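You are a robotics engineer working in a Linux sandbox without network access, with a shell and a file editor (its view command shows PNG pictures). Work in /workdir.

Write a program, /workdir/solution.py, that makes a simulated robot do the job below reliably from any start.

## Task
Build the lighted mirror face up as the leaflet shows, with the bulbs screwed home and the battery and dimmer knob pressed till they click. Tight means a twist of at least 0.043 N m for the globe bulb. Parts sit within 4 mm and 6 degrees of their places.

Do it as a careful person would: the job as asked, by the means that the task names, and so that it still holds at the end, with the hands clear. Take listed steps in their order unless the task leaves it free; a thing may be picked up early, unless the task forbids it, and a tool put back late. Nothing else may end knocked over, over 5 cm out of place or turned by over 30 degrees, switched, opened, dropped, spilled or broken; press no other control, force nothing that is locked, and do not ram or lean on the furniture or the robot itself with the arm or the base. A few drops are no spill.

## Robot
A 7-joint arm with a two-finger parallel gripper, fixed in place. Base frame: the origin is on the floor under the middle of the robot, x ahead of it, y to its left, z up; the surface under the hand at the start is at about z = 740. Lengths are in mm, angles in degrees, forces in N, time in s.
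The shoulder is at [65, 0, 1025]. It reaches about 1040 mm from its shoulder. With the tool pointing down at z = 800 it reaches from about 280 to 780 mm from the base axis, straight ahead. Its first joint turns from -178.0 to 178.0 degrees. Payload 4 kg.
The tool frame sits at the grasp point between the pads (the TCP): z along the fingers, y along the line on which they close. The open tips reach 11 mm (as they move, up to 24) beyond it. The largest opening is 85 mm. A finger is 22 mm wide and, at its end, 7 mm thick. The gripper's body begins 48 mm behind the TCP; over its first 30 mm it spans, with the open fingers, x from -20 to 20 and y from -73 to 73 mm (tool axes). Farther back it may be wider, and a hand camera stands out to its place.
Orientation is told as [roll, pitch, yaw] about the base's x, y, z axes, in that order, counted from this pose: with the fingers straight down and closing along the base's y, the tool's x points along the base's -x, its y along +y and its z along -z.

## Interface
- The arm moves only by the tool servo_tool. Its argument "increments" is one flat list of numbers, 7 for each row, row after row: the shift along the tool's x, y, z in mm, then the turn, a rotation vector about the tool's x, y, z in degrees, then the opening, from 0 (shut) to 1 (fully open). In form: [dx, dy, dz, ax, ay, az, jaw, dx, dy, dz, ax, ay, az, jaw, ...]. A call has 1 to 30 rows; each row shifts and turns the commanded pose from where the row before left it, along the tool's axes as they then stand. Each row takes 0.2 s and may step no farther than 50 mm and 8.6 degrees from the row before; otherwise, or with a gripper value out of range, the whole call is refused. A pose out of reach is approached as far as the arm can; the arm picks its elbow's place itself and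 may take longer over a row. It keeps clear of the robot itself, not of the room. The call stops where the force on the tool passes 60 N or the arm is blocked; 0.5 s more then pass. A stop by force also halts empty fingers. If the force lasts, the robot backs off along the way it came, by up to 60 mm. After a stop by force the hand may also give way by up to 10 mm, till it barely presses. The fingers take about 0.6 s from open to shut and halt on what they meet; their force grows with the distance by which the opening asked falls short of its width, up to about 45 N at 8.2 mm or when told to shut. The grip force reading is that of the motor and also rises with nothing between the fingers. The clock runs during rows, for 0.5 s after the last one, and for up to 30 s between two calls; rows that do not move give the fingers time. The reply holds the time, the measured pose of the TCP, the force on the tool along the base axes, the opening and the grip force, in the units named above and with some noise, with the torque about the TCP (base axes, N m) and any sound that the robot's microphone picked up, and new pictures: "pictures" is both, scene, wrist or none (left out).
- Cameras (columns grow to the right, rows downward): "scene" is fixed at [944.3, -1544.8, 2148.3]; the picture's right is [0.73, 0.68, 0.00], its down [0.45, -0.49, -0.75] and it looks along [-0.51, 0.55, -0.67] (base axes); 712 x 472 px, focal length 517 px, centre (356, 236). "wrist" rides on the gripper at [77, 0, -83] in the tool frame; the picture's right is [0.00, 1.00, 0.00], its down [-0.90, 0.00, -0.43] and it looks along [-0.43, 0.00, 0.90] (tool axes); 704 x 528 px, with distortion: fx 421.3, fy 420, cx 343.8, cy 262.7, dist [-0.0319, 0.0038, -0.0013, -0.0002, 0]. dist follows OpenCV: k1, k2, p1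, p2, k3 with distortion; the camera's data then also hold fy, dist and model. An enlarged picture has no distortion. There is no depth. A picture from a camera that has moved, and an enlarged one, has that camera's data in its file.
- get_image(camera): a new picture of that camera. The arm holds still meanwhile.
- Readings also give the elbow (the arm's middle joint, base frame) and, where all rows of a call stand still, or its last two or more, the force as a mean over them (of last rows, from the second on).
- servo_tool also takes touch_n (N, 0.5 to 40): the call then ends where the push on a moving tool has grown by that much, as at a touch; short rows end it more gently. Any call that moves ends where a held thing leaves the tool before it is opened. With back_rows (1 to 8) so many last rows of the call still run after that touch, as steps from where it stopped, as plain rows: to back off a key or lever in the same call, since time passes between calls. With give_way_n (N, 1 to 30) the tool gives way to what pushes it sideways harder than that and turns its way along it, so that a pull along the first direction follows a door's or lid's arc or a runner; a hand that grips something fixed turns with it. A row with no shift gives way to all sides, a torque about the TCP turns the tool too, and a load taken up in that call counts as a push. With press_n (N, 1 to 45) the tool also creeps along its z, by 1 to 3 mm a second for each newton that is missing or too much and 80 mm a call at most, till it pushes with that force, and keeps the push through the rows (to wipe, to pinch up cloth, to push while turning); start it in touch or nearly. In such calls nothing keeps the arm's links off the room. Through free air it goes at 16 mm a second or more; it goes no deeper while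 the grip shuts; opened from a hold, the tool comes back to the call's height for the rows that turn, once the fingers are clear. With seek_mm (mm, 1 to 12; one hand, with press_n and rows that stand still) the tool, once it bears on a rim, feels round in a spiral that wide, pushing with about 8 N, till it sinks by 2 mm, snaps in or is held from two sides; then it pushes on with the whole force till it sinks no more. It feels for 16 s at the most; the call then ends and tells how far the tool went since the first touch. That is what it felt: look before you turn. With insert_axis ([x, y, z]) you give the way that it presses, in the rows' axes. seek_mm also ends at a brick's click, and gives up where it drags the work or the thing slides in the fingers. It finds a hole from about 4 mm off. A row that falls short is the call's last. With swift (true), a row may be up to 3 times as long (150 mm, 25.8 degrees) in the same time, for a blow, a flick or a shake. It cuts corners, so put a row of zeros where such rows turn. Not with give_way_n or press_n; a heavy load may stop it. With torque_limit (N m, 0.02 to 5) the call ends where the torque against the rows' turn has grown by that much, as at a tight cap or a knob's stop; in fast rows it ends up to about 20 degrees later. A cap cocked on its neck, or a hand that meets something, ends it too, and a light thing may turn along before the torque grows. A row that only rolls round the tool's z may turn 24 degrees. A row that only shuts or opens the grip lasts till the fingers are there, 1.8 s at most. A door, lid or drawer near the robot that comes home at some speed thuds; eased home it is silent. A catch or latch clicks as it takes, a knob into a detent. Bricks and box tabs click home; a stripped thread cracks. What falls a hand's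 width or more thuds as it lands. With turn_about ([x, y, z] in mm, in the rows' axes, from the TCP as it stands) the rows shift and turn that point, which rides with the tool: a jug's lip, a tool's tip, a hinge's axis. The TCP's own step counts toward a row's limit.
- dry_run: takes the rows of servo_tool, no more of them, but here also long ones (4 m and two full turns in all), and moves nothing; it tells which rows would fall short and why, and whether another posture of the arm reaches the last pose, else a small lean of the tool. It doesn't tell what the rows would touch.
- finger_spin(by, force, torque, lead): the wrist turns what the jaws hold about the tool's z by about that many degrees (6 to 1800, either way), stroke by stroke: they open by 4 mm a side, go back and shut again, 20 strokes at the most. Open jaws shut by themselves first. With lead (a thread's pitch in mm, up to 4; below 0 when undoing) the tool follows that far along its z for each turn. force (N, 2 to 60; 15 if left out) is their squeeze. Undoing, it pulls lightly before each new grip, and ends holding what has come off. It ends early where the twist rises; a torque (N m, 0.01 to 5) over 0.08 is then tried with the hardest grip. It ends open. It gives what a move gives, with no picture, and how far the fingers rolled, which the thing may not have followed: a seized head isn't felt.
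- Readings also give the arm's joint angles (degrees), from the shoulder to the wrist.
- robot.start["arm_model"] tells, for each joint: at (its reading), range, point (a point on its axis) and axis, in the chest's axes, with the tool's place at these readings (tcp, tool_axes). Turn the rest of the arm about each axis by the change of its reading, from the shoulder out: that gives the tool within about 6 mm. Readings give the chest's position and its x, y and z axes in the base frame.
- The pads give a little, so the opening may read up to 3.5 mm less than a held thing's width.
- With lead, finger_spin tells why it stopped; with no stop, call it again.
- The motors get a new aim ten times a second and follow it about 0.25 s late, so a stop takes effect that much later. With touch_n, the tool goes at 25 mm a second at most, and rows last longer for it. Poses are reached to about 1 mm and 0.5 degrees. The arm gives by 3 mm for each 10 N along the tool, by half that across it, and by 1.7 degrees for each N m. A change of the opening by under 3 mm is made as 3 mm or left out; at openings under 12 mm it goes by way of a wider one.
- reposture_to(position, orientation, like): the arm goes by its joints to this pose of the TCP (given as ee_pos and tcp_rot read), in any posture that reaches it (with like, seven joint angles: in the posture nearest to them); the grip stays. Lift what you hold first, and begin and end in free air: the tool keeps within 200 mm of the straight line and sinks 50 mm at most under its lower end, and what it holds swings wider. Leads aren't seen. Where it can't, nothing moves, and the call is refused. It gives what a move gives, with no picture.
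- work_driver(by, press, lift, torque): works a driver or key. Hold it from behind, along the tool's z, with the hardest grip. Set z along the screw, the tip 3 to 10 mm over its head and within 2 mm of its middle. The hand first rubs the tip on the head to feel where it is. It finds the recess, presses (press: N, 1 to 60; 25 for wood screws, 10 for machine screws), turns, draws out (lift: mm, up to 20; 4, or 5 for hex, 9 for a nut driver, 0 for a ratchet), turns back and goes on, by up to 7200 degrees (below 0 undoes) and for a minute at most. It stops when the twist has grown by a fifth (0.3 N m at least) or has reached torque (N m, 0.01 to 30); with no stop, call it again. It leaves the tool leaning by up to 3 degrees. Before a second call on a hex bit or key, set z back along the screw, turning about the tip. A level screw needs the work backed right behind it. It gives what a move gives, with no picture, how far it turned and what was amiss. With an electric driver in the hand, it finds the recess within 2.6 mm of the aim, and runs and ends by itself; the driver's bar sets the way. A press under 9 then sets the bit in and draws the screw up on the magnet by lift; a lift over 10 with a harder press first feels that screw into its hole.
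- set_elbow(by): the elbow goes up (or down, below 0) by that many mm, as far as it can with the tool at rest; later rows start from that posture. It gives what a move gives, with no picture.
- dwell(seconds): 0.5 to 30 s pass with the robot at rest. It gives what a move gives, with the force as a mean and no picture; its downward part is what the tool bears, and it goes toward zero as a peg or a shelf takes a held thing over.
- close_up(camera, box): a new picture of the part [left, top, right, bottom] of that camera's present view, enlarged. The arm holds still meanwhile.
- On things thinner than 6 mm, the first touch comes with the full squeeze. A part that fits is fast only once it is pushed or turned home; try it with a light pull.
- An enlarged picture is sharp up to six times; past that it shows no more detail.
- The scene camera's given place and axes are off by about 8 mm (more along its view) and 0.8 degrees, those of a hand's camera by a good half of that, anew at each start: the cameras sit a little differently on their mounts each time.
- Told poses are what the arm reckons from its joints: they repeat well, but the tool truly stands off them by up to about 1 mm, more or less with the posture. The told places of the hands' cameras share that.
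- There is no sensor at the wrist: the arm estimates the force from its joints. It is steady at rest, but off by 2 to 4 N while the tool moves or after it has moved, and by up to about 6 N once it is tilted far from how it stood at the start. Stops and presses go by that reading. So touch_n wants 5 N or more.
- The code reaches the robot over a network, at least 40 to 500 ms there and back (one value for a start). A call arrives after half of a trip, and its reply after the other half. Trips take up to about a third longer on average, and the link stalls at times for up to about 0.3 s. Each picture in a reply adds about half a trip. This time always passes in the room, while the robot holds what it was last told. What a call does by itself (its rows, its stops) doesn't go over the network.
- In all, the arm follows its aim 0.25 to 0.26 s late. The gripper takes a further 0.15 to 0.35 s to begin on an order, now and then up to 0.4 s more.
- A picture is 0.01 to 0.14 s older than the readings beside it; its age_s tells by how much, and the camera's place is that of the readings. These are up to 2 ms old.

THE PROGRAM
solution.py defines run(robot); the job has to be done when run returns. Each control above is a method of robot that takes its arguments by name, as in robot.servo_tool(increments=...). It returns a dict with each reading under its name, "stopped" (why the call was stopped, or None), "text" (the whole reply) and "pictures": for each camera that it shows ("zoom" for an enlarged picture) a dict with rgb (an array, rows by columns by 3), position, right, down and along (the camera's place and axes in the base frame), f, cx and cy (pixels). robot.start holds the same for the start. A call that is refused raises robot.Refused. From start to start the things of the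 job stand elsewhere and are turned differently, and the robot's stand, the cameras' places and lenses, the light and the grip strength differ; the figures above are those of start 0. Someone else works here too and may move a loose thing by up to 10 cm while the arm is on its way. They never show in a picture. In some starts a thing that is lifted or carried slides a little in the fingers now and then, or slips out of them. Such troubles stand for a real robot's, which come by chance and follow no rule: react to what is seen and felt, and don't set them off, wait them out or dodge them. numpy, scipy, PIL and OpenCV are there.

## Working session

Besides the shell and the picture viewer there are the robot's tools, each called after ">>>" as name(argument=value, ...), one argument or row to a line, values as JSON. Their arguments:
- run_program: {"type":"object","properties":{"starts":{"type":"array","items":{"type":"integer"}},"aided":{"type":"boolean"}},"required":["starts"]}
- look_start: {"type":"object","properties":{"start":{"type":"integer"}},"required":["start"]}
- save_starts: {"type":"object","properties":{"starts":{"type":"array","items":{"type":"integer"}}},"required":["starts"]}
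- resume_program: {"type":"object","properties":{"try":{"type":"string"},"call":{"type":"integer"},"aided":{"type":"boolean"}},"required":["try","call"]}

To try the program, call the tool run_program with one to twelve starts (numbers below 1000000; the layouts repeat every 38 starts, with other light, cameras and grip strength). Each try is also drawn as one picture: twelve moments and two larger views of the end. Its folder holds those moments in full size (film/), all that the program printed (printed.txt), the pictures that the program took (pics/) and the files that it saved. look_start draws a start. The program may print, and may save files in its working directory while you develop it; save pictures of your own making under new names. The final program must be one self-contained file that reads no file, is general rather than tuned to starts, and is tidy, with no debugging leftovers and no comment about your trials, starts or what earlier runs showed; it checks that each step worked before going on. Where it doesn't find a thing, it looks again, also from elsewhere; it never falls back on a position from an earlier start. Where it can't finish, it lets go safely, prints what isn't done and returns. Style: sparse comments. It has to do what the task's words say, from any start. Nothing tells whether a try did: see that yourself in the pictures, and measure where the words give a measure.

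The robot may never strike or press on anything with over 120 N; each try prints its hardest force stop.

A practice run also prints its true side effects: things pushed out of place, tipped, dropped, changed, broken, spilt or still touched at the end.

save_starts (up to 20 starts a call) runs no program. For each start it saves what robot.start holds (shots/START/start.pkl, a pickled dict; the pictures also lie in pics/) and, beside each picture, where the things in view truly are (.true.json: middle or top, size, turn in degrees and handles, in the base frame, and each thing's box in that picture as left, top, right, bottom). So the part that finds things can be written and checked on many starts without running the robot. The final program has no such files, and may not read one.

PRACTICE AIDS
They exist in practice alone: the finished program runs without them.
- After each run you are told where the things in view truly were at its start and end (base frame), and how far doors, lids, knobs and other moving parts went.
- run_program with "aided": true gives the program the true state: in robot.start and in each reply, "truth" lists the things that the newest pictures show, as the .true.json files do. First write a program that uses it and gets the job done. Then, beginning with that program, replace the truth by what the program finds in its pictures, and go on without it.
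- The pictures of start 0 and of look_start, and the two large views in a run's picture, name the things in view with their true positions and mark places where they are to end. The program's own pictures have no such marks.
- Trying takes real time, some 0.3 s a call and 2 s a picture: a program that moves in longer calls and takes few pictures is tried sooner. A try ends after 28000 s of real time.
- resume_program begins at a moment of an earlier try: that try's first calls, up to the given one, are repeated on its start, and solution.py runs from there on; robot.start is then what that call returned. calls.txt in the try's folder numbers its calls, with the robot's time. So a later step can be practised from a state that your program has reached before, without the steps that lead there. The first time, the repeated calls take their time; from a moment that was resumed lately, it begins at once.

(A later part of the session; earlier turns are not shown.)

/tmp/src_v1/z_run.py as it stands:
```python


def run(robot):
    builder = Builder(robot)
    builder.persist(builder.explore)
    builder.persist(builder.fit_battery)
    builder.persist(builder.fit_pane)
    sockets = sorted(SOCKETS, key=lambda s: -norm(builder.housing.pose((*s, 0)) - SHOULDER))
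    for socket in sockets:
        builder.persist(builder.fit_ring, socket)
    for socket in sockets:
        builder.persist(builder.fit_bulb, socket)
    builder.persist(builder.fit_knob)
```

```bash
cd /workdir; cat src/d_arm.py src/f_bench.py
```

```text
# ---------------------------------------------------------------- the arm

SHOULDER = np.array([60, 0, 1025])
UPPER_ARM, FOREARM, WRIST_TO_TCP = 421, 314, 309.5


def roll(pose):
    """About what the last joint reads at this pose."""
    return wrap(heading_and_tilt(pose.R)[0] - bearing(pose.back(WRIST_TO_TCP).p - SHOULDER))


def ease(pose):
    """How far the pose is from the limits of reach and wrist bend, in about degrees; below 0 it is beyond them."""
    span = pose.back(WRIST_TO_TCP).p - SHOULDER
    length = norm(span)
    room = min(UPPER_ARM + FOREARM - 2 - length, length - 255) / 2
    if room < 0:
        return room
    bend = np.degrees(np.arccos((FOREARM ** 2 + length ** 2 - UPPER_ARM ** 2) / (2 * FOREARM * length)))
    forearm = turn(bend * unit(np.cross(Z, span))) @ span
    return min(room, 115 - angle(forearm, pose.R[:, 2]))


class Arm:
    def __init__(self, robot):
        self.robot, self.jaw, self.clicks = robot, 85, 0
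        self.note(robot.start)

    def note(self, reply):
        R = Rotation.from_euler('xyz', reply['tcp_rot'], degrees=True).as_matrix() @ np.diag([-1, 1, -1])
        self.reply, self.pose, self.width = reply, Pose(reply['ee_pos'], R), reply['grip_width']
        self.clicks += 'heard: snap' in reply.get('text', '')
        return reply

    def rows(self, path, step, sweep, start=None):
        rows, here = [], start or self.pose
        for goal in path:
            shift, spin = goal.p - here.p, turn_of(here.R.T @ goal.R)
            n = int(max(norm(shift) / step, norm(spin) / sweep)) + 1
            rows += [[*(shift / n @ here.R @ turn(spin * k / n)), *(spin / n), self.jaw / 85] for k in range(n)]
            here = goal
        return rows

    def send(self, rows, **options):
        for i in range(0, len(rows), 30):
            reply = self.note(self.robot.servo_tool(increments=np.ravel(rows[i:i + 30]).tolist(), **options))
            if reply['stopped'] or 'out of reach' in reply['text']:
                return False
        return True

    def move(self, *path, step=45, sweep=8, start=None, **options):
        """Go through these poses in straight lines; tells whether it got to the end."""
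        return self.send(self.rows(path, step, sweep, start), **options)

    def stay(self, count=1, **options):
        return self.send([[0] * 6 + [self.jaw / 85]] * count, **options)

    @property
    def holding(self):
        return self.width > self.jaw + 1.5

    def grip(self, jaw):
        self.jaw = jaw
        self.stay()

    def reaches(self, path):
        rows = self.rows(path, 400, 45)
        if len(rows) > 30:
            return False
        try:
            return 'every row is in reach' in self.robot.dry_run(increments=np.ravel(rows).tolist())['text']
        except self.robot.Refused:
            return False

    def glides(self, goal, rise):
        """Arched paths to the goal, turning the hand one way round or the other, the likelier first."""
        (h0, tilt0), (h1, tilt1) = heading_and_tilt(self.pose.R), heading_and_tilt(goal.R)
        now = self.reply['joint angles'][6]
        now += wrap(roll(self.pose) - now)
        ends = [roll(goal)] + [roll(goal) - np.sign(roll(goal)) * 360] * int(abs(roll(goal)) > 130)
        for end in sorted(ends, key=lambda e: abs(e) + abs(e - now) / 4):
            sweep = end - now + wrap(h1 - h0 - end + now)
            n = int(max(norm(goal.p - self.pose.p) / 70, abs(sweep) / 25, norm(tilt1 - tilt0) / 15, 3 * (rise > 0))) + 1
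            yield [Pose(self.pose.p + t * (goal.p - self.pose.p) + rise * min(1, 4 * t, 4 - 4 * t) * Z,
                        turn(tilt0 + t * (tilt1 - tilt0)) @ hand(h0 + t * sweep)) for t in np.arange(1, n + 1) / n]


# ---------------------------------------------------------------- moving and looking about the bench

SURVEY = [(-300, -20), (-190, -150), (10, -150), (190, -130), (380, -130), (400, 110), (220, 130)]
OUTSKIRTS = [(-30, 140), (-270, 150), (-480, 100), (-480, -150), (540, -130), (540, 100), (450, 280), (280, 290)]


class Bench:
    def __init__(self, robot):
        self.robot, self.arm = robot, Arm(robot)
        self.camera = Camera(self.arm.pose.inverse() @ camera_pose(robot.start['pictures']['wrist']))
        self.things, self.loose, self.built, self.held = [], [], [], None
        self.table, self.dropped, self.failed_grips = TABLE, False, set()

    def but(self, *excluded):
        return [thing for thing in self.things if thing not in excluded]

    def gaps(self, poses, width, things, load=None):
        """For each tool pose, the least distance of the hand and its load from these things and the table."""
        spheres = gripper(width)
        if load:
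            spheres = np.r_[spheres, np.c_[load.pose(load.shape.spheres[:, :3]), load.shape.spheres[:, 3]]]
        points = np.array([pose(spheres[:, :3]) for pose in poses])
        least = (points[..., 2] - spheres[:, 3]).min(1) - self.table
        for thing in things:
            near = norm(points - thing.pose.p) < thing.shape.size + spheres[:, 3] + 40
            distances = np.full(near.shape, np.inf)
            distances[near] = thing.distance(points[near])
            least = np.minimum(least, (distances - spheres[:, 3]).min(1))
        return least

    def route(self, goal, then=()):
        """A clear path to the goal from which the poses `then` are in reach too, or None."""
        width = max(self.arm.width, self.arm.jaw)
        needed = min(25, self.gaps([self.arm.pose, goal], width, self.things, self.held).min() - 3)
        for rise in (0, 50, 110, 180):
            for path in self.arm.glides(goal, rise):
                halves = [Pose((a.p + b.p) / 2, b.R) for a, b in zip([self.arm.pose, *path], path)]
                if self.gaps(path + halves, width, self.things, self.held).min() > needed:
                    if self.arm.reaches([*path, *then]):
                        return path

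    def travel(self, *goals):
        """Go to the first of these poses that has a clear path."""
        for goal in goals:
            path = self.route(goal)
            if path:
                return self.follow(*path)
        raise Trouble('no clear path')

    def follow(self, *path, **options):
        if not self.arm.move(*path, **options):
            raise Trouble(self.arm.reply['stopped'] or 'a pose was out of reach')

    def snap(self):
        return View(self.robot.get_image(camera='wrist')['pictures']['wrist'], self.camera, self.arm.width)

    def aimed(self, spot, R, distance, rise=0.12):
        """The tool pose with these axes whose camera sees the spot a little above the picture's middle."""
        mount = self.camera.mount
        return Pose(spot - R @ (mount.p + distance * mount.R @ (0, -rise, 1)), R)

    def roomy(self, poses):
        return [p for p in poses if ease(p) > 3 and self.gaps([p], 85, self.things, self.held)[0] > 25]

    def look(self, spot, distance, swivel=0, lean=25):
        """A picture of the spot from above, or None if there is no place to take it from."""
        out = bearing(spot - SHOULDER)
        poses = [self.aimed(spot, hand(out + swivel, lean + more, out), distance * farther)
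                 for farther in (1, 1.2) for more in (0, 10, 20, -12, 30)]
        for pose in self.roomy(poses)[:3]:
            path = self.route(pose)
            if path:
                self.follow(*path)
                return self.snap()

    def close_looks(self, spot, thing):
        """Two pictures, from side by side, of a small thing at this spot."""
        out = bearing(spot - SHOULDER)
        around = disc(spot + 8 * Z, 16)
        for distance, swivel, lean in product((210, 260, 330), (0, -50, 50), (15, 28, 40, 52, 2)):
            middle = self.aimed(spot, hand(out + swivel, lean, out), distance)
            pair = sorted([middle.moved(s * 0.21 * distance * middle.R[:, 1]) for s in (1, -1)],
                          key=lambda p: norm(p.p - self.arm.pose.p))
            sight = np.concatenate([np.linspace(around, p(self.camera.mount.p), 24)[2:] for p in pair])
            if len(self.roomy(pair)) < 2 or any(t.distance(sight).min() < 0 for t in self.things if t is not thing):
                continue
            path = self.route(pair[0], pair[1:])
            if path:
                self.follow(*path)
                first = self.snap()
                self.follow(pair[1])
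                return [first, self.snap()]
        raise Trouble(f'no view of the {thing.shape.name}')

    def seek_housing(self):
        pictures = self.robot.start['pictures']
        guess = mat_middle([View(pictures[name], self.camera, 85) for name in ('scene', 'wrist')])
        spots = [r * toward(a) + TABLE * Z for a in range(-150, 180, 25) for r in (450, 680)]
        guess = self.arm.pose.p * (1, 1, 0) + TABLE * Z if guess is None else guess
        for spot in [guess, *sorted(spots, key=lambda s: norm(s - guess))]:
            view = self.look(spot, 400)
            housing = view and find_housing(view, TABLE + 46)
            if housing:
                return housing, view
        raise Trouble('the housing was not found')

    def explore(self):
        """Find the housing, calibrate the camera on it, and map what stands around it."""
        self.housing, first = self.seek_housing()
        self.housing.pose.R = turn(bearing(self.housing.pose.R[:, 0]) * Z)
        say('housing', self.housing.pose.p, bearing(self.housing.pose.R[:, 0]))
        self.things, self.loose = [self.housing], []
        views = [self.look(self.housing.pose.p, *how) for how in ((300, 80, 12), (290, 20, 35), (280, -30, 0), (300, -85, 20))]
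        views = [first, *filter(None, views)]
        for reach in (9, 4, 2):
            score = fit(self.housing, views, 10, (0.01, 0.01, 3), reach=reach, free_camera=True)
        if abs(self.housing.pose.p[2] - 46 - TABLE) < 3:
            self.housing.pose.p[2] = TABLE + 46
            for reach in (4, 2):
                score = fit(self.housing, views, (2, 2, 0.01), (0.01, 0.01, 1), reach=reach, free_camera=True)
        say('calibrated', score, self.housing.pose.p, self.camera.correction.p, turn_of(self.camera.correction.R))
        if score < 0.5 or len(views) < 4:
            raise Trouble('the camera could not be calibrated')
        self.camera.doubt, self.table = 0.6, self.housing.pose.p[2] - 46
        for view in views:
            view.mask_fingers(self.camera.doubt)
        self.frame = Pose(self.housing.pose.p * (1, 1, 0) + self.table * Z, self.housing.pose.R)
        self.things.append(Thing(LEAFLET, self.frame @ Pose((0, 140, 0), turn(60 * X))))
        views += self.survey(SURVEY)
        self.things.pop()
        self.tray = self.locate(TRAY, views, (255, 35, 21), 0, (-2, 0, 2))
        self.things.append(Thing(BOARD, self.tray.pose))
        self.locate(LEAFLET, views, (-20, 160, 3), 60, range(-12, 13, 2))
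        self.pane = self.locate(PANE, views, (-295, -25, 33), 0, range(-4, 5, 2))
        self.take_stock([first, *views[-len(SURVEY):]])
        for shape in KIT:
            while self.missing(shape) and self.search(shape, self.arm.pose.p, 1):
                pass

    def stock(self, shape):
        return [thing for thing in self.loose if thing.shape is shape]

    def missing(self, shape):
        return KIT[shape] - sum(thing.shape is shape for thing in [*self.things, self.held] if thing)

    def forget(self, thing):
        self.things.remove(thing)
        self.loose.remove(thing)

    def take_stock(self, views):
        """Bring the loose parts up to date with these pictures."""
        floors = [(self.frame, CELLS)]
        if self.dropped:
            floors += [(top.pose.moved(-6 * Z), grid(120, 60)[:, :2]) for top in (self.housing, self.pane)]
        for thing in list(self.loose):
            plain = [v for v in views if len(shown(thing, v, self.things)) > 0.8 * len(thing.outline(v.pose.p))]
            if plain and support(thing, plain, self.things, 1.5).mean() < 0.45:
                say('gone', self.told(thing))
                self.forget(thing)
        for shape in filter(self.missing, KIT):
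            found = find_small(shape, views, floors, self.things)[:self.missing(shape)]
            self.things += found
            self.loose += found
            say('found', *[self.told(t) for t in found])

    def search(self, shape, near, rounds):
        """Look around, from `near` outward, until one more part of this kind is known; tells whether it is."""
        near, wanted, views = self.frame.local(near)[:2], len(self.stock(shape)) + 1, []
        for swivel in (25, -45, 70)[:rounds]:
            for spot in sorted([near, near + (0, 50), *SURVEY, *OUTSKIRTS], key=lambda s: norm(s - near)):
                views = views[-1:] + self.survey([spot], swivel)
                self.take_stock(views)
                if len(self.stock(shape)) >= wanted:
                    return True
        return False

    def track(self, host, views, load=None, spin=0.01):
        """Follow a small shift of the housing or tray; tells whether it was seen."""
        parts, shifts = self.built * (host is self.housing), grid(5, 0.5)
        others, whole = [*self.but(host, *parts), *filter(None, [load])], Assembly(host, parts)
        whole.pose = whole.pose.moved(shifts[scan(whole, views, shifts, others).argmax()])
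        score = fit(whole, views, (1, 1, 0.01), (0.01, 0.01, spin), others, reach=1.2)
        say('track', host.shape.name, score, whole.pose.p - host.pose.p)
        if score < 0.35:
            return False
        self.displace(host, whole.pose)
        firm = Assembly(host, [part for part in parts if part.shape is BULB])
        score = fit(firm, views, (0.7, 0.7, 0.01), 0.01, others + [part for part in parts if part.shape is not BULB], reach=1.2)
        say('   firm', score, firm.pose.p - host.pose.p, self.told(firm), bearing(firm.pose.R[:, 0]))
        self.displace(host, firm.pose)
        return True

    def displace(self, host, pose):
        change, host.pose = pose @ host.pose.inverse(), pose
        for part in self.built * (host is self.housing):
            part.pose = change @ part.pose

    def overviews(self, thing, distance):
        looks = [self.look(thing.pose((x, -30, 0)), distance, swivel) for x, swivel in ((35, -20), (-35, 20))]
        if not any(looks):
            raise Trouble(f'no view of the {thing.shape.name}')
        return list(filter(None, looks))

    def refind(self, host):
        """Measure the housing or tray from above, wherever it has got to."""
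        views = self.overviews(host, 360)
        if not self.track(host, views, spin=1):
            top = self.pane if host is self.housing and self.pane in self.built else host
            seen, score = find_large(top.shape, views, top.pose, 120, range(-30, 31, 3), [])
            if score > 0.4:
                self.displace(host, Pose((*seen.pose.p[:2], host.pose.p[2]), turn(bearing(seen.pose.R[:, 0]) * Z)))
            if not self.track(host, self.overviews(host, 300), spin=1):
                raise Trouble(f'the {host.shape.name} was not found again')

    def survey(self, spots, swivel=0):
        return list(filter(None, [self.look(self.frame((*spot, 0)), 365, swivel) for spot in spots]))

    def level(self, thing, z, views):
        """Fit a flat thing that is known to lie level at this height."""
        thing.pose = Pose((*thing.pose.p[:2], z), turn(bearing(thing.pose.R[:, 0]) * Z))
        fit(thing, views, (2, 2, 0.01), (0.01, 0.01, 1), self.things)

    def locate(self, shape, views, usual, slope, yaws):
        """Find a large thing, first near where it belongs beside the housing, then with new pictures farther around."""
        hint = self.frame @ Pose(usual, turn(slope * X))
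        for reach in (60, 180):
            thing, score = find_large(shape, views, hint, reach, yaws, self.things)
            say(shape.name, score, self.frame.local(thing.pose.p), turn_of(hint.R.T @ thing.pose.R))
            if score > 0.4:
                if not slope:
                    self.level(thing, hint.p[2], views)
                self.things.append(thing)
                return thing
            views = views + self.survey([np.add(usual[:2], d) for d in ((-90, -40), (90, -40))], 30)
        raise Trouble(f'the {shape.name} was not found')
```

```bash
cd /workdir; cat src/g_handler.py
```

```text
# ---------------------------------------------------------------- picking up and putting down

# Width between the pads, and how far the TCP stays behind the part's origin.
GRIPS = {BATTERY: (45, 17.5), RING: (35, 20), KNOB: (26, 20), BULB: (37.6, 9)}
STANDOFF, HOVER = 45, 28
CUP, CUP_HEIGHT = 22, 39.4


class Hold:
    """A way to hold a part: the tool's pose in the part's frame, with the pads closing along the part's y."""

    def __init__(self, width, height, lean, side, cost, level=0):
        R = hand(side, lean)
        self.tool, self.width, self.cost = Pose(level * Z - height * R[:, 2], R), width, cost


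def holds(shape, leans, sides=(0, 180), ups=(0, 2.5)):
    width, height = GRIPS[shape]
    return [Hold(width, height + up, lean, side, lean / 6 + up / 2 + 2 * (shape is BULB and side == 0 and lean > 0))
            for lean in leans for side in sides for up in ups + (6,) * (shape is BULB)]


def any_holds(shape):
    return holds(shape, (0, 22, 45, 68, 90, 112) if shape is BULB else (0, 12, 24, 36))


def askew_holds(leans):
    """Holds on a bulb's globe in which the pads don't close square to its axis."""
    ways = [(lean, side, abs(toward(lean)[1] * toward(side)[1])) for lean, side in product(leans, range(0, 360, 14))]
    return [Hold(GRIPS[BULB][0], height, lean, side, height / 3 + 12 * askew)
            for lean, side, askew in ways for height in (11, 17) if 0.1 < askew < 0.48]


def cap_holds():
    return [Hold(13.4, height, lean, side, 20, -37) for height, lean, side in product((15, 19), (68, 90), (0, 180))]


def spun(shape, pose):
    """The poses in which the part looks the same."""
    return [pose @ Pose(R=turn(a * Z)) for a in range(0, 360, 180 if shape is BATTERY else 15)]


def strain(tool):
    """A cost for poses near the arm's limits."""
    return max(0, 8 - ease(tool)) / 2 + max(0, abs(roll(tool)) - 100) / 15 + angle(tool.R[:, 2], -Z) / 25


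def reachable(*tools):
    return all(ease(tool) > 0 for tool in tools) and abs(roll(tools[0])) < 165


class Handler(Bench):
    def landings(self, shape, tool_in_part, width, goals, things):
        """The tool poses that bring the part to one of these goals, with their costs, the best first."""
        tools = [(pose @ tool_in_part, goal) for goal in goals for pose in spun(shape, goal)]
        tools = [(tool, goal) for tool, goal in tools if tool.R[2, 2] < -0.3 and reachable(tool, tool.moved((HOVER + 10) * Z))]
        if not tools:
            return []
        gaps = self.gaps([tool.moved(4 * Z) for tool, _ in tools], width + 9, things)
        return sorted([(strain(tool) - min(gap, 16) / 3, tool, goal) for (tool, goal), gap in zip(tools, gaps) if gap > 1],
                      key=lambda landing: landing[0])

    def approaches(self, thing, hold, things):
        """The tool poses and openings from which the part can be taken this way, with their costs."""
        tools = [pose @ hold.tool for pose in spun(thing.shape, thing.pose)]
        tools = [tool for tool in tools if tool.R[2, 2] < -0.4 and reachable(tool, tool.back(STANDOFF), tool.moved(STANDOFF * Z))]
        found = []
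        for spare in (15, 8) if tools else ():
            jaw = hold.width + spare
            lowest = np.minimum(self.gaps(tools, hold.width, things), self.gaps(tools, jaw, [*things, thing]))
            beside = np.min([self.gaps([tool.back(d).moved(4 * Z) for tool in tools], jaw, things) for d in (0, 14, 30)], 0)
            found += [(hold.cost + strain(tool) - min(gap, 7) - spare / 5, tool, jaw)
                      for tool, low, gap in zip(tools, lowest, beside) if low > 0.7 and gap > 1.5]
        return found

    def plans(self, thing, ways, goals, things=None):
        """Grasps that can bring the part to one of these goals: (cost, hold, tool pose, opening), the best first."""
        things, found = [t for t in things or self.things if t is not thing], []
        for hold in ways:
            approaches = self.approaches(thing, hold, things)
            landings = approaches and self.landings(thing.shape, hold.tool, hold.width, goals, things)
            found += [(cost + landings[0][0], hold, tool, jaw) for cost, tool, jaw in approaches if landings]
        return sorted(found, key=lambda plan: plan[0])

    def inspect(self, thing):
        """Measure a loose part anew from close by."""
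        views = self.close_looks(thing.pose.p, thing)
        if not refine(thing, views, self.things, 16, 6):
            self.forget(thing)
            self.take_stock(views)
            raise Trouble(f'the {thing.shape.name} is not where it was')
        say('inspected', self.told(thing))
        self.take_stock(views)

    def pick(self, thing, plans):
        for _, hold, tool, jaw in plans[:12]:
            path = self.route(tool.back(STANDOFF), [tool])
            if path:
                break
        else:
            raise Trouble(f'no way to take the {thing.shape.name}')
        self.arm.jaw = jaw
        self.follow(*path)
        view, planned = self.snap(), tool @ hold.tool.inverse()
        seen = Thing(thing.shape, planned)
        score = fit(seen, [view], (2, 2, 0.7), (1, 1, 2 if thing.shape is BATTERY else 0.01), self.but(thing), reach=3)
        say('pick', self.told(seen), score, 'moved', seen.pose.p - planned.p, 'lean', angle(hold.tool.R[:, 2], -Z), 'jaw', jaw, 'roll', roll(tool), 'ease', ease(tool))
        if score < 0.45 or norm(seen.pose.p - planned.p) > 4:
            self.inspect(thing)
            raise Trouble(f'the {thing.shape.name} has moved')
        tool = seen.pose @ hold.tool
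        self.follow(tool.back(28))
        self.arm.move(tool, step=5, touch_n=8)
        if norm(self.arm.pose.p - tool.p) > 3:
            self.back_off()
            self.inspect(thing)
            raise Trouble(f'the fingers were stopped on their way to the {thing.shape.name}')
        self.held = Thing(thing.shape, self.arm.pose.inverse() @ seen.pose)
        self.held.pose.p[1] = 0
        self.forget(thing)
        self.arm.grip(hold.width - 6.5)
        say('gripped', self.arm.width, self.held.pose.p)
        if abs(self.arm.width - hold.width) > 3:
            self.release()
            raise Trouble(f'the {thing.shape.name} was not gripped')
        self.carry(self.arm.pose.moved(STANDOFF * Z), step=15)

    def carry(self, *path, **options):
        self.follow(*path, **options)
        if not self.arm.holding:
            raise Trouble(f'the {self.held.shape.name} slipped out')

    def back_off(self, distance=STANDOFF):
        self.arm.move(self.arm.pose.back(distance), step=15)

    def release(self, spare=10):
        """Let go; returns the part at the pose in which it was left."""
        thing, self.held = Thing(self.held.shape, self.arm.pose @ self.held.pose), None
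        if self.gaps([self.arm.pose], self.arm.width, self.things) < 2:
            self.arm.move(self.arm.pose.moved(3 * Z))
        self.arm.grip(self.arm.width + spare)
        self.back_off()
        return thing

    def see_held(self, view):
        """Measure how the part sits between the pads; returns it in the base frame."""
        shape, expected = self.held.shape, view.tool @ self.held.pose
        slides = grid(10, 1)[:, (0, 2, 1)] @ view.tool.R.T
        slide = slides[(scan(Thing(shape, expected), [view], slides) - 0.01 * norm(slides)).argmax()]
        stayed, slid = Thing(shape, expected), Thing(shape, expected.moved(slide))
        loose = 2 if shape is BULB else 0.5
        scores = (fit(stayed, [view], (0.7, 0.5, 0.7), (loose, 1.5, 0.5), reach=1.5),
                  fit(slid, [view], (3, 0.5, 3), (loose, 6, 0.5), reach=3) - 0.08)
        best = (stayed, slid)[np.argmax(scores)]
        say('in hand', self.told(best), np.array(scores), 'change', view.tool.local(best.pose.p) - self.held.pose.p, turn_of(expected.R.T @ best.pose.R))
        if max(scores) > 0.35:
            self.held.pose = view.tool.inverse() @ best.pose
        return Thing(shape, view.tool @ self.held.pose)

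    def bring(self, goals, height):
        """Carry the part to `height` over the handiest of these goals; returns that goal, spun to suit the hand."""
        for _, tool, goal in self.can_land(goals)[:12]:
            hover = tool.moved(height * Z)
            lookouts = [self.aimed(goal.p - 12 * Z, tool.R, distance, 0.35) for distance in (175, 205)]
            lookouts = [pose for pose in lookouts if ease(pose) > 0 and self.gaps([pose], self.arm.width, self.things, self.held) > 15]
            first = [*lookouts, hover.moved(20 * Z)][0]
            path = self.route(first, [hover, tool])
            if path:
                self.carry(*path)
                return tool @ self.held.pose
        raise Trouble(f'no way to put the {self.held.shape.name} in its place')

    def insert(self, host, seats, depth):
        """Lower the held part into one of these seats on `host`, which it enters `depth` mm before it rests."""
        def above(height):
            return (host.pose @ seat).moved(height * Z) @ self.held.pose.inverse()

        for _ in range(3):
            seat = host.pose.inverse() @ self.bring([host.pose @ seat for seat in seats], depth + HOVER)
            views = [self.snap()]
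            self.track(host, views, self.see_held(views[0]))
            self.carry(above(depth + HOVER))
            views.append(self.snap())
            if not self.track(host, views, self.see_held(views[1])):
                self.refind(host)
                continue
            self.carry(above(depth + 14), step=10)
            short = np.clip(3.5 - self.gaps([above(0)], self.arm.width, self.things)[0], 0, depth / 3)
            for offset in [0 * Z] + [1.5 * toward(bearing(self.arm.pose.R[:, 0]) + a) for a in (180, 0, 120, 300, 240, 60)]:
                self.carry(above(depth + 5).moved(offset), step=5)
                self.arm.move(above(short - 1).moved(offset), step=3, touch_n=7)
                say('lowered' if not offset.any() else 'PROBED', (self.arm.pose.p - above(0).p), bool(self.arm.reply['stopped']), self.arm.reply['wrist_force'])
                if self.arm.pose.p[2] < above(depth / 2).p[2]:
                    break
            if self.arm.holding and self.arm.pose.p[2] > above(depth / 2).p[2]:
                self.arm.stay(10, press_n=9, seek_mm=3, insert_axis=(-Z @ self.arm.pose.R).tolist())
                say('SOUGHT', (self.arm.pose.p - above(0).p), self.arm.reply['stopped'])
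            off = self.arm.pose.p - above(0).p
            if self.arm.holding and off[2] < depth / 2 and norm(off[:2]) < 3.5:
                return
            self.carry(self.arm.pose.moved(HOVER * Z), step=10)
        raise Trouble(f'the {self.held.shape.name} did not go in')

    def drags(self, bulb):
        """Ways to slide a bulb to where it can be taken, the fingertips set on its globe: (tool pose, shift), the best first."""
        others, out, found, useless = self.but(bulb), bearing(bulb.pose.p - SHOULDER), [], []
        least = [min(bulb.gap(thing), 2) - 1.5 for thing in others]
        for heading, lean, side in product(bearing(self.tray.pose.R[:, 0]) + np.arange(0, 360, 5), (0, 10, 20), (90, -90)):
            tool = Pose(bulb.pose.p, hand(heading, lean, out)).back(CUP_HEIGHT)
            for shift in np.outer(range(0, 160, 10), toward(heading + side)):
                moved, poses = Thing(BULB, bulb.pose.moved(shift)), [tool.moved(shift), tool.moved(shift).back(STANDOFF)]
                blocked = any(moved.gap(thing) < gap for thing, gap in zip(others, least))
                if blocked or not reachable(*poses) or self.gaps(poses, CUP, others).min() < 2.5:
                    break
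                room = min(thing.distance(moved.pose.p + 25 * Z) for thing in others if thing.shape is not BOARD)
                found.append((norm(shift) / 8 + lean / 4 + strain(tool) - min(room, 60), tool, shift))
        for _, tool, shift in sorted(found, key=lambda drag: drag[0]):
            if shift.any() and all(norm(shift - other) > 9 for other in useless):
                if self.plans(Thing(BULB, bulb.pose.moved(shift)), any_holds(BULB), self.free_spots(BULB), others):
                    yield tool, shift
                else:
                    useless.append(shift)

    def drag(self, bulb):
        for tool, shift in islice(self.drags(bulb), 6):
            path = self.route(tool.back(STANDOFF), [tool, tool.moved(shift)])
            if path:
                say('drag', shift @ self.frame.R, angle(tool.R[:, 2], -Z))
                self.arm.jaw = CUP
                self.follow(*path)
                self.follow(tool.back(8), step=15)
                self.arm.move(tool.back(-3), step=2, touch_n=5)
                pressing = self.arm.pose.back(-2)
                say('cupped', tool.local(self.arm.pose.p), self.arm.reply['stopped'], self.arm.reply['wrist_force'])
                self.arm.move(pressing, pressing.moved(shift), step=4, touch_n=18)
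                say('dragged', tool.moved(shift).local(self.arm.pose.p), self.arm.reply['stopped'], self.arm.reply['wrist_force'])
                bulb.pose = bulb.pose.moved((self.arm.pose.p - tool.p) * (1, 1, 0))
                self.arm.move(self.arm.pose.back(6), step=2)
                self.back_off()
                self.inspect(bulb)
                return bulb

    def free_holes(self):
        seats = [Pose(np.add(hole, 22 * Z)) for hole in TRAY_HOLES]
        return [seat for seat in seats if all(t.distance(self.tray.pose(seat.p[None])) > 24 for t in self.loose)]

    def free_spots(self, shape, anyhow=False):
        """Resting poses on open stretches of the mat; a bulb's globe faces the robot unless any way will do."""
        spots = self.frame([(u, v, 25) for u in range(190, 400, 20) for v in range(-140, -60, 20)])
        room = np.min([t.distance(spots) for t in [self.tray, *self.loose]], 0)
        spots = spots[np.argsort(norm(spots - SHOULDER) / 40 - np.minimum(room, 70))[:3]]
        if shape is not BULB:
            return [Pose(spot - 11 * Z, self.frame.R) for spot in spots]
        ways = product(range(0, 360, 45), (68, 98)) if anyhow else product((-40, 0, 40), [68])
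        return [Pose(spot, turn((bearing(SHOULDER - spot) + way) * Z) @ turn(tilt * Y)) for way, tilt in ways for spot in spots]

    def can_land(self, goals):
        return self.landings(self.held.shape, self.held.pose.inverse(), self.arm.width, goals, self.things)

    def lay_down(self):
        spots = self.free_spots(self.held.shape)
        goal = self.bring(spots if self.can_land(spots) else self.free_spots(self.held.shape, anyhow=True), HOVER)
        self.see_held(self.snap())
        tool = goal @ self.held.pose.inverse()
        self.carry(tool.moved(8 * Z), step=20)
        self.arm.move(tool.moved(-1.5 * Z), step=3, touch_n=5)
        return self.leave()

    def stand_in_tray(self):
        self.insert(self.tray, self.free_holes(), 13)
        return self.leave()

    def leave(self):
        thing = self.release()
        self.things.append(thing)
        self.loose.append(thing)
        self.inspect(thing)
        return thing
```

```bash
cd /workdir; cat src/h_builder.py src/z_run.py
```

```text
# ---------------------------------------------------------------- building the mirror

TORQUE, PITCH = 0.08, 2.8
SNAP_FITS = BATTERY, KNOB


class Seat:
    """A part's place: the height of its origin when home, when merely put in, and as it first meets the housing."""

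    def __init__(self, shape, at, home, rest, entry, leans):
        self.shape, self.leans, self.travel, self.depth = shape, leans, rest - home, entry - rest
        self.home, self.rest = Pose((*at, home)), Pose((*at, rest))
        self.part = Thing(shape, None)


def flat(yaw, dip):
    """Tool axes in the pane's frame: the pads above and below it, the fingers along y turned by `yaw` and dipped."""
    along = toward(90 - yaw)
    return turn(-dip * X) @ np.c_[np.cross(-Z, along), -Z, along]


def at_edge(x, yaw, dip, above, depth=0):
    """A tool pose at the pane's lower front edge."""
    R = flat(yaw, dip)
    return Pose((x, -110, -PANE_THICKNESS) + R @ (0, -above, depth), R)


def tipped(pose, y, degrees):
    """The pane's pose with its front raised about the line across its underside at y."""
    pivot = Pose((0, y, -PANE_THICKNESS))
    return pose @ pivot @ Pose(R=turn(-degrees * X)) @ pivot.inverse()


def stroke(centre, heading, lean, sweep):
    """Leaning tool poses that turn a globe clockwise about the vertical."""
    return [Pose(centre - (sweep - a) * PITCH / 360 * Z, hand(heading + a, lean, heading + a)).back(GRIPS[BULB][1])
            for a in np.linspace(sweep, -sweep, 13)]


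def rolled(a, b):
    """How far the hand turns clockwise from pose a to pose b."""
    return wrap(bearing(a.R[:, 1]) - bearing(b.R[:, 1]))


class Builder(Handler):
    def fetch(self, shape, ways, goals):
        """Pick up the part of this kind that is easiest to bring to the goals."""
        if not self.stock(shape) and not self.search(shape, self.arm.pose.p, 3):
            raise Trouble(f'a {shape.name} was not found')
        for _ in range(6):
            parts = sorted(self.stock(shape), key=lambda t: norm(t.pose.p - SHOULDER))
            for thing in parts:
                plans = self.plans(thing, ways, goals)
                if plans:
                    return self.pick(thing, plans)
            if not any(self.shift(thing) for thing in parts if thing in self.loose):
                break
        raise Trouble(f'no way to take a {shape.name}')

    def shift(self, thing):
        """Move a part to where it is easier to take, a bulb into the tray if it can; tells whether there was a way."""
        say('shift', self.told(thing))
        self.inspect(thing)
        spots = self.free_spots(thing.shape)
        options = [(any_holds(thing.shape), spots, self.lay_down)]
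        if thing.shape is BULB:
            holes = [self.tray.pose @ hole for hole in self.free_holes()]
            anyhow = self.free_spots(BULB, anyhow=True)
            options = [(holds(BULB, (20, 32, 44), sides=(180,)), holes, self.stand_in_tray), *options,
                       (askew_holds((20, 35, 50, 68, 90)) + cap_holds(), spots, self.lay_down),
                       (holds(BULB, (90, 112, 135, 158)), anyhow, self.lay_down),
                       (askew_holds((68, 90, 112, 130, 145, 160)), anyhow, self.lay_down)]
        for ways, goals, put in options:
            plans = self.plans(thing, ways, goals)
            if plans:
                self.pick(thing, plans)
                return put()
        return thing.shape is BULB and self.drag(thing)

    def height_in(self, seat, views):
        """How far above its home these pictures show a part in the seat, or None if they show none."""
        home, others = self.housing.pose @ seat.home, self.but(seat.part)
        tries = [Thing(seat.shape, home.moved(z * Z)) for z in np.arange(0, seat.travel + 2, 1.5)]
        seen = max(tries, key=lambda t: evidence(t, views, others, 0.6))
        score = fit(seen, views, (0.7, 0.7, 1.5), 0.5, others, reach=2)
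        if seat.shape in SNAP_FITS:
            score = confirmed(seen, views, others)
        off = home.local(seen.pose.p)
        say('in seat', self.told(seen), score, agreement(seen, views, others), off)
        if score > 0.45 and norm(off[:2]) < 3 and abs(off[2] - seat.travel / 2) < seat.travel / 2 + 3:
            return off[2]

    def measure(self, seat, view):
        """The part's height above its home, from this picture or else from closer looks; None if it isn't there."""
        height = view and self.height_in(seat, [view])
        if height is None:
            views = self.close_looks(self.housing.pose(seat.rest.p + 12 * Z), seat.part)
            if not self.track(self.housing, views):
                self.refind(self.housing)
                views = self.close_looks(self.housing.pose(seat.rest.p + 12 * Z), seat.part)
            height = self.height_in(seat, views)
        self.things, self.built = self.but(seat.part), [thing for thing in self.built if thing is not seat.part]
        if height is not None:
            self.count_in(seat, height)
        elif seat.shape is RING:
            self.find_cocked(seat, views)
        return height

    def find_cocked(self, seat, views):
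        """Count a ring that hangs askew on its socket among the loose parts."""
        top = self.housing.pose(seat.home.p + 12 * Z)
        poses = [Pose(top, turn(tilt * toward(way))) for tilt in (18, 36) for way in range(0, 360, 30)]
        ring = Thing(RING, best_fit(RING, [*poses, Pose(top + 7 * Z)], views, self.things, 9))
        say('cocked', self.told(ring), agreement(ring, views, self.things))
        if agreement(ring, views, self.things) > 0.5:
            self.things.append(ring)
            self.loose.append(ring)

    def count_in(self, seat, height):
        seat.part.pose = self.housing.pose @ seat.home.moved(height * Z)
        self.things.append(seat.part)
        self.built.append(seat.part)

    def install(self, seat):
        shape, height = seat.shape, None
        if seat.part in self.things or self.missing(shape):
            height = self.measure(seat, self.look(self.housing.pose(seat.rest.p), 230))
        if height is None:
            self.fetch(shape, holds(shape, seat.leans), [self.housing.pose @ seat.rest])
            self.arm.clicks = 0
            self.insert(self.housing, [seat.rest], seat.depth)
            if shape in SNAP_FITS:
                self.arm.jaw = 0
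                self.push(((self.housing.pose @ seat.home) @ self.held.pose.inverse()).p[2] - 2)
            self.release()
            self.count_in(seat, 0 if self.arm.clicks else seat.travel)
            height = self.measure(seat, self.snap())
        if height is not None and (shape is BULB or shape in SNAP_FITS and (height > 2.5 or not self.arm.clicks)):
            self.screw_home(seat.part) if shape is BULB else self.press_home(seat.part)
            height = self.measure(seat, self.snap())
        if height is None:
            self.dropped = True
            raise Trouble(f'the {shape.name} is not in its place')
        if height > 2.5:
            raise Trouble(f'the {shape.name} is not home')

    def fit_bulb(self, seat, ring):
        if seat.part not in self.things:
            self.install(ring)
        self.install(seat)

    def push(self, lowest):
        """Push straight down until there is a click, the force is at its limit or the TCP is at the height `lowest`."""
        aim, force = self.arm.pose, np.zeros(3)
        for _ in range(30):
            aim, start = aim.moved((*0.12 * force[:2], -np.clip((54 - force[2]) / 4, 1, 4))), aim
            if not self.arm.move(aim, step=2, start=start):
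                return
            force = np.array(self.arm.reply['wrist_force'])
            say('   pushed', self.arm.pose.p[2] - lowest, self.arm.pose.p - aim.p, force, turn_of(self.arm.pose.R @ aim.R.T))
            if force[2] > (20 if self.arm.clicks else 51) or self.arm.pose.p[2] < lowest:
                break
        self.arm.move(self.arm.pose, step=4, start=aim)
        say('   eased', self.arm.pose.p[2] - lowest, self.arm.reply['wrist_force'])

    def press_home(self, part):
        """Push on the part with shut fingers until it has clicked."""
        top, out = part.pose(8 * Z), bearing(part.pose.p - SHOULDER)
        tools = [Pose(top, hand(out + swivel, lean, out)).back(fingertip(0)) for lean in (0, 4, 8) for swivel in (0, 40, -40)]
        tools = [tool for tool in tools if ease(tool.moved(15 * Z)) > 1]
        self.arm.grip(0)
        self.travel(*[tool.moved(15 * Z) for tool in tools])
        self.arm.move(self.arm.pose.moved(-20 * Z), step=3, touch_n=6)
        self.push(self.arm.pose.p[2] - 16)
        self.arm.move(self.arm.pose.moved(60 * Z), step=15)
        self.arm.grip(70)
        if not self.arm.clicks:
            raise Trouble(f'the {part.shape.name} did not click')

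    def screw_home(self, bulb):
        tight = self.screw(bulb)
        self.back_off()
        if not tight:
            raise Trouble('the bulb did not come tight')

    def screw(self, bulb):
        centre, others = bulb.pose.p, self.but(bulb)
        out, self.arm.jaw = bearing(centre - SHOULDER), GRIPS[BULB][0] + 12
        upright = Pose(centre + GRIPS[BULB][1] * Z, hand(out))
        path = ease(upright.back(32)) > 2 and self.route(upright.back(32), [upright])
        if path:
            self.follow(*path)
            self.follow(upright, step=8, touch_n=10)
            return self.spin()
        for lean, sweep, swivel in product((14, 22, 30, 38), (45, 35), (0, 15, -15)):
            poses = stroke(centre, out + swivel, lean, sweep)
            lowest = [pose.moved(-8 * Z) for pose in poses]
            if min(map(ease, [poses[0].back(32), *poses, *lowest])) > 3 and self.gaps(lowest, self.arm.jaw, others).min() > 2:
                path = self.route(poses[0].back(32), poses[::3])
                if path:
                    say('wind', lean, sweep, swivel)
                    self.follow(*path)
                    self.follow(poses[0], step=8, touch_n=10)
                    return self.wind(centre, out + swivel, lean, sweep)
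        raise Trouble('no way to turn the bulb')

    def spin(self):
        stops = 0
        for _ in range(7):
            reply = self.arm.note(self.robot.finger_spin(by=400, force=15, torque=TORQUE, lead=PITCH))
            say('spin', reply['stopped'], reply['fingers rolled'], self.arm.pose.p, self.arm.width)
            stops = ('twist' in (reply['stopped'] or '')) * (1 + stops * (reply['fingers rolled'] < 60))
            if stops == 2:
                return True
        return False

    def wind(self, centre, heading, lean, sweep):
        """Screw in a bulb that the hand can only reach leaning, until two strokes in a row meet its resistance."""
        width, lowest, turned, stops, aim = GRIPS[BULB][0], self.housing.pose.p[2] + GLOBE_HOME, 0, 0, None
        while stops < 2 and turned < 4 * 360:
            poses = stroke(np.r_[centre[:2], max(centre[2] - turned * PITCH / 360, lowest)], heading, lean, sweep)
            if aim:
                self.follow(*[pose for pose in poses[:0:-1] if rolled(pose, aim) > 3], poses[0], start=aim)
            self.arm.grip(width - 3.5)
            say('   grip', self.arm.width, self.arm.reply['gripper_force'], self.arm.pose.p - poses[0].p)
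            free = self.arm.move(*poses[1:], start=poses[0], torque_limit=0.25)
            aim = poses[-1] if free else self.arm.pose
            say('   stroke', free, rolled(poses[0], aim), turned, self.arm.reply['moment'], self.arm.reply['wrist_force'])
            turned += max(rolled(poses[0], aim), 20)
            stops = (not free) * (1 + stops * (rolled(poses[0], aim) < 45))
            self.arm.grip(width + 12)
        return stops == 2

    def pane_moves(self, x, yaw):
        """The tool's poses to pinch the pane, lift it, hang it on the far sockets and let its front down."""
        pane, grip, seat = self.pane.pose, at_edge(x, yaw, 0, 1.5), self.housing.pose.moved(PANE_THICKNESS * Z)
        pinch = pane @ at_edge(x, yaw, 27 + max(yaw - 15, 0) / 5, 9)
        lifted = tipped(pane, 72 if pane.p[2] > seat.p[2] - 5 else 49, 19) @ grip
        hung = tipped(seat.moved(SOCKET_TOP * Z), 68, 8) @ grip
        raised = Pose(lifted.p * (1, 1, 0) + (hung.p[2] + 62) * Z + ((seat.p - pane.p) @ seat.R[:, 1]) * seat.R[:, 1], lifted.R)
        lowering = [seat.moved(z * Z) @ at_edge(x, yaw, dip, 11, depth)
                    for z, dip, depth in ((22, 27, 0), (14, 35, -12), (-3, 35, -14), (-3, 35, -60))]
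        return [pinch.back(STANDOFF).moved(70 * Z), pinch.back(STANDOFF), pinch], [lifted, raised], hung, lowering

    def pane_grips(self):
        """Places and yaws for the grip on the pane, the best first, each with the loose parts that are in its way."""
        found, fixed = [], self.but(self.pane, self.housing, *self.loose)
        for x, yaw in product(range(-75, 91, 15), (5, 10, 15, 20, 25, 30, 36, 42)):
            pinch, lift, hung, lowering = self.pane_moves(x, yaw)
            poses = [*pinch, *lift, hung, *lowering]
            room, lever = min(map(ease, poses)), abs(toward(yaw) @ (x, 110, 0))
            if room > 0 and min(self.gaps([*pinch, *lowering], 22, fixed).min(), self.gaps([*lift, hung], 3, fixed).min()) > -0.5:
                blockers = [t for t in self.loose if min(Thing(HAND, pose).gap(t) for pose in poses) < 4]
                found.append((lever / 20 + abs(yaw - 15) / 8 - min(room, 12) / 2 + len(blockers), x, yaw, blockers))
        return [grip[1:] for grip in sorted(found, key=lambda grip: grip[0])]

    def pane_plan(self, grips):
        """The first of these grips with which the arm can do all the moves, and the path to it."""
        for x, yaw, blockers in grips:
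            pinch, lift, hung, lowering = self.pane_moves(x, yaw)
            margin = -15 * toward(bearing(hung.back(WRIST_TO_TCP).p))
            path = (x, yaw) not in self.failed_grips and self.route(
                pinch[0], [*pinch[1:], *lift, hung.moved(20 * Z + margin), hung.moved(-14 * Z + margin), *lowering])
            say('   grip', x, yaw, len(blockers), bool(path))
            if path:
                return x, yaw, blockers, path
        raise Trouble('no way to take the pane')

    def shut_in(self, thing):
        """Whether the seated pane would keep the hand from this part."""
        seated = Thing(PANE, self.housing.pose.moved(PANE_THICKNESS * Z))
        things = [seated, *self.but(self.pane, *self.loose)]
        return thing.gap(seated) < 3 or thing.gap(seated) < 45 and not self.plans(
            thing, any_holds(thing.shape), self.free_spots(thing.shape), things)

    def clear_way(self):
        """Move the parts that the pane would shut in or the hand would meet; tells whether any was moved."""
        parts = dict.fromkeys([*filter(self.shut_in, self.loose), *self.pane_plan(self.pane_grips())[2]])
        return any([self.shift(part) for part in parts if part in self.loose])

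    def see_pane(self):
        """Measure the pane from above; tells whether it is down on the housing."""
        views = self.overviews(self.pane, 290)
        score = fit(self.pane, views, (4, 4, 10), 2, self.but(self.housing), reach=5)
        if score < 0.45:
            views = self.overviews(self.pane, 380)
            levels = (self.table + 33, *self.housing.pose.p[2] + PANE_THICKNESS + np.array([0, SOCKET_TOP]))
            hints = [Pose((*self.pane.pose.p[:2], z), self.housing.pose.R) for z in levels]
            seen, score = max((find_large(PANE, views, hint, 120, range(-24, 25, 3), []) for hint in hints), key=lambda f: f[1])
            if score < 0.4:
                raise Trouble('the pane was not found again')
            self.pane.pose = seen.pose
        if abs(self.pane.pose.p[2] - self.table - 33) < 2.5 and angle(self.pane.pose.R[:, 2], Z) < 2:
            self.level(self.pane, self.table + 33, views)
        off = self.housing.pose.local(self.pane.pose.p) - PANE_THICKNESS * Z
        say('pane', self.told(self.pane), score, off)
        if norm(off) < 60:
            self.track(self.housing, views)
            off = self.housing.pose.local(self.pane.pose.p) - PANE_THICKNESS * Z
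        return norm(off) < 3.5 and angle(self.pane.pose.R[:, 2], Z) < 2.5

    def fit_pane(self):
        for _ in range(6):
            seated = self.see_pane()
            if seated or not self.clear_way():
                break
        if not seated:
            self.hang_pane()
            if not self.see_pane():
                raise Trouble('the pane is not down on the housing')
        self.pane.pose = Pose((*self.pane.pose.p[:2], self.housing.pose.p[2] + PANE_THICKNESS), self.housing.pose.R)
        self.built.append(self.pane)

    def hang_pane(self):
        self.arm.jaw = 22
        x, yaw, _, path = self.pane_plan([grip for grip in self.pane_grips() if not grip[2]])
        pinch, lift, hung, lowering = self.pane_moves(x, yaw)
        say('pane plan', x, yaw)
        self.failed_grips.add((x, yaw))
        self.follow(*path)
        self.pinch_pane(*pinch)
        self.carry_pane([pinch[2], *lift, hung.moved(20 * Z), hung.moved(6 * Z), hung.moved(-7 * Z)])
        self.failed_grips.remove((x, yaw))
        bent = norm(turn_of(self.arm.pose.R @ hung.R.T))
        say('probe', bent, turn_of(self.arm.pose.R @ hung.R.T) @ self.housing.pose.R, self.arm.pose.p - hung.moved(-7 * Z).p)
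        missed = bent > 0.75
        last = hung.moved((0 if missed else -14) * Z)
        if self.arm.move(last, step=3, start=hung.moved(-7 * Z)):
            self.arm.jaw = 22
            self.arm.move(*lowering[:1 if missed else -1], step=3, sweep=3, start=last)
        self.pane.pose = self.housing.pose.moved((PANE_THICKNESS + SOCKET_TOP * missed) * Z)
        self.arm.grip(22)
        self.arm.move(self.arm.pose.back(50), step=10)
        self.follow(self.arm.pose.moved(100 * Z))
        self.arm.jaw = 85

    def pinch_pane(self, high, before, pinch):
        self.follow(before, step=30)
        seen = Thing(PANE, self.pane.pose)
        score = fit(seen, [self.snap()], 1, 0.3, self.but(self.pane), reach=2)
        say('pane edge', score, seen.pose.p - self.pane.pose.p)
        if score < 0.4 or norm(seen.pose.p - self.pane.pose.p) > 3 or not self.arm.move(pinch, step=10, touch_n=10):
            self.follow(before, high, step=15)
            raise Trouble('the pane could not be taken where it was seen')
        self.arm.grip(0)

    def carry_pane(self, poses):
        """Take the pinched pane through these poses, or else back the way it came."""
        for i, step in enumerate((3, 8, 20, 6, 3)):
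            moved = self.arm.move(poses[i + 1], step=step, sweep=1.5, start=poses[i])
            say('carried', moved, self.arm.width, self.arm.reply['joint angles'], self.arm.pose.p - poses[i + 1].p, self.arm.reply['wrist_force'])
            if not self.arm.holding:
                self.pane.pose = Pose(self.pane.pose.p + (self.arm.pose.p - poses[0].p) * (1, 1, 0), self.pane.pose.R)
            elif moved:
                continue
            else:
                self.arm.move(*poses[i::-1], step=5, sweep=1.5)
            self.arm.grip(22)
            self.back_off(60)
            raise Trouble('the pane could not be carried to the housing')

    def recover(self):
        """After a mishap: raise the hand, put down what it holds, and look for what it has lost."""
        self.arm.move(self.arm.pose.moved(30 * Z), step=15)
        if self.held and self.arm.holding:
            holes = [self.tray.pose @ hole for hole in self.free_holes() if self.held.shape is BULB]
            self.stand_in_tray() if self.can_land(holes) else self.lay_down()
        elif self.held:
            lost, self.held, self.dropped = self.held, None, True
            self.arm.jaw = 85
            self.search(lost.shape, self.arm.pose(lost.pose.p), 1)

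    def persist(self, step, *arguments):
        """Do a step, trying again after each mishap; returns what kept it from being done, or None."""
        trouble = None
        for _ in range(8):
            try:
                if trouble:
                    self.recover()
                return step(*arguments)
            except (Trouble, self.robot.Refused, IndexError, ValueError) as mishap:
                say('TROUBLE', step.__name__, repr(mishap), '' if isinstance(mishap, Trouble) else traceback.format_exc())
                trouble = mishap
        return trouble

    def steps(self):
        yield 'finding the kit', self.explore
        yield 'the battery', self.install, Seat(BATTERY, POCKET, -10, 2, 8, (0, 12))
        yield 'the pane', self.fit_pane
        sockets = sorted(SOCKETS, key=lambda s: -norm(self.housing.pose((*s, 0)) - SHOULDER))
        rings = [Seat(RING, socket, 10, 10, 29, (0, 12, 24)) for socket in sockets]
        for i, ring in enumerate(rings):
            yield f'ring {i + 1}', self.install, ring
        for i, ring in enumerate(rings):
            yield f'bulb {i + 1}', self.fit_bulb, Seat(BULB, sockets[i], GLOBE_HOME, 52.5, 57.5, (0, 15, 28)), ring
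        yield 'the knob', self.install, Seat(KNOB, SHAFT, 11, 13, 20, (0, 12, 24))

    def withdraw(self):
        if self.held and self.arm.holding:
            self.persist(self.recover)
        if self.held and self.arm.holding:
            self.arm.move(self.arm.pose.moved(-300 * Z), step=5, touch_n=6)
            self.release()
        self.arm.move(self.arm.pose.back(40), self.arm.pose.back(40).moved(60 * Z), step=20)


def run(robot):
    builder = Builder(robot)
    for name, *step in builder.steps():
        say('=====', name, builder.arm.reply['clock'])
        trouble = builder.persist(*step)
        if trouble:
            print(f'Not done: {name} and all that follows it in the leaflet ({trouble}).')
            break
    else:
        print('The mirror is built.')
    builder.withdraw()
```

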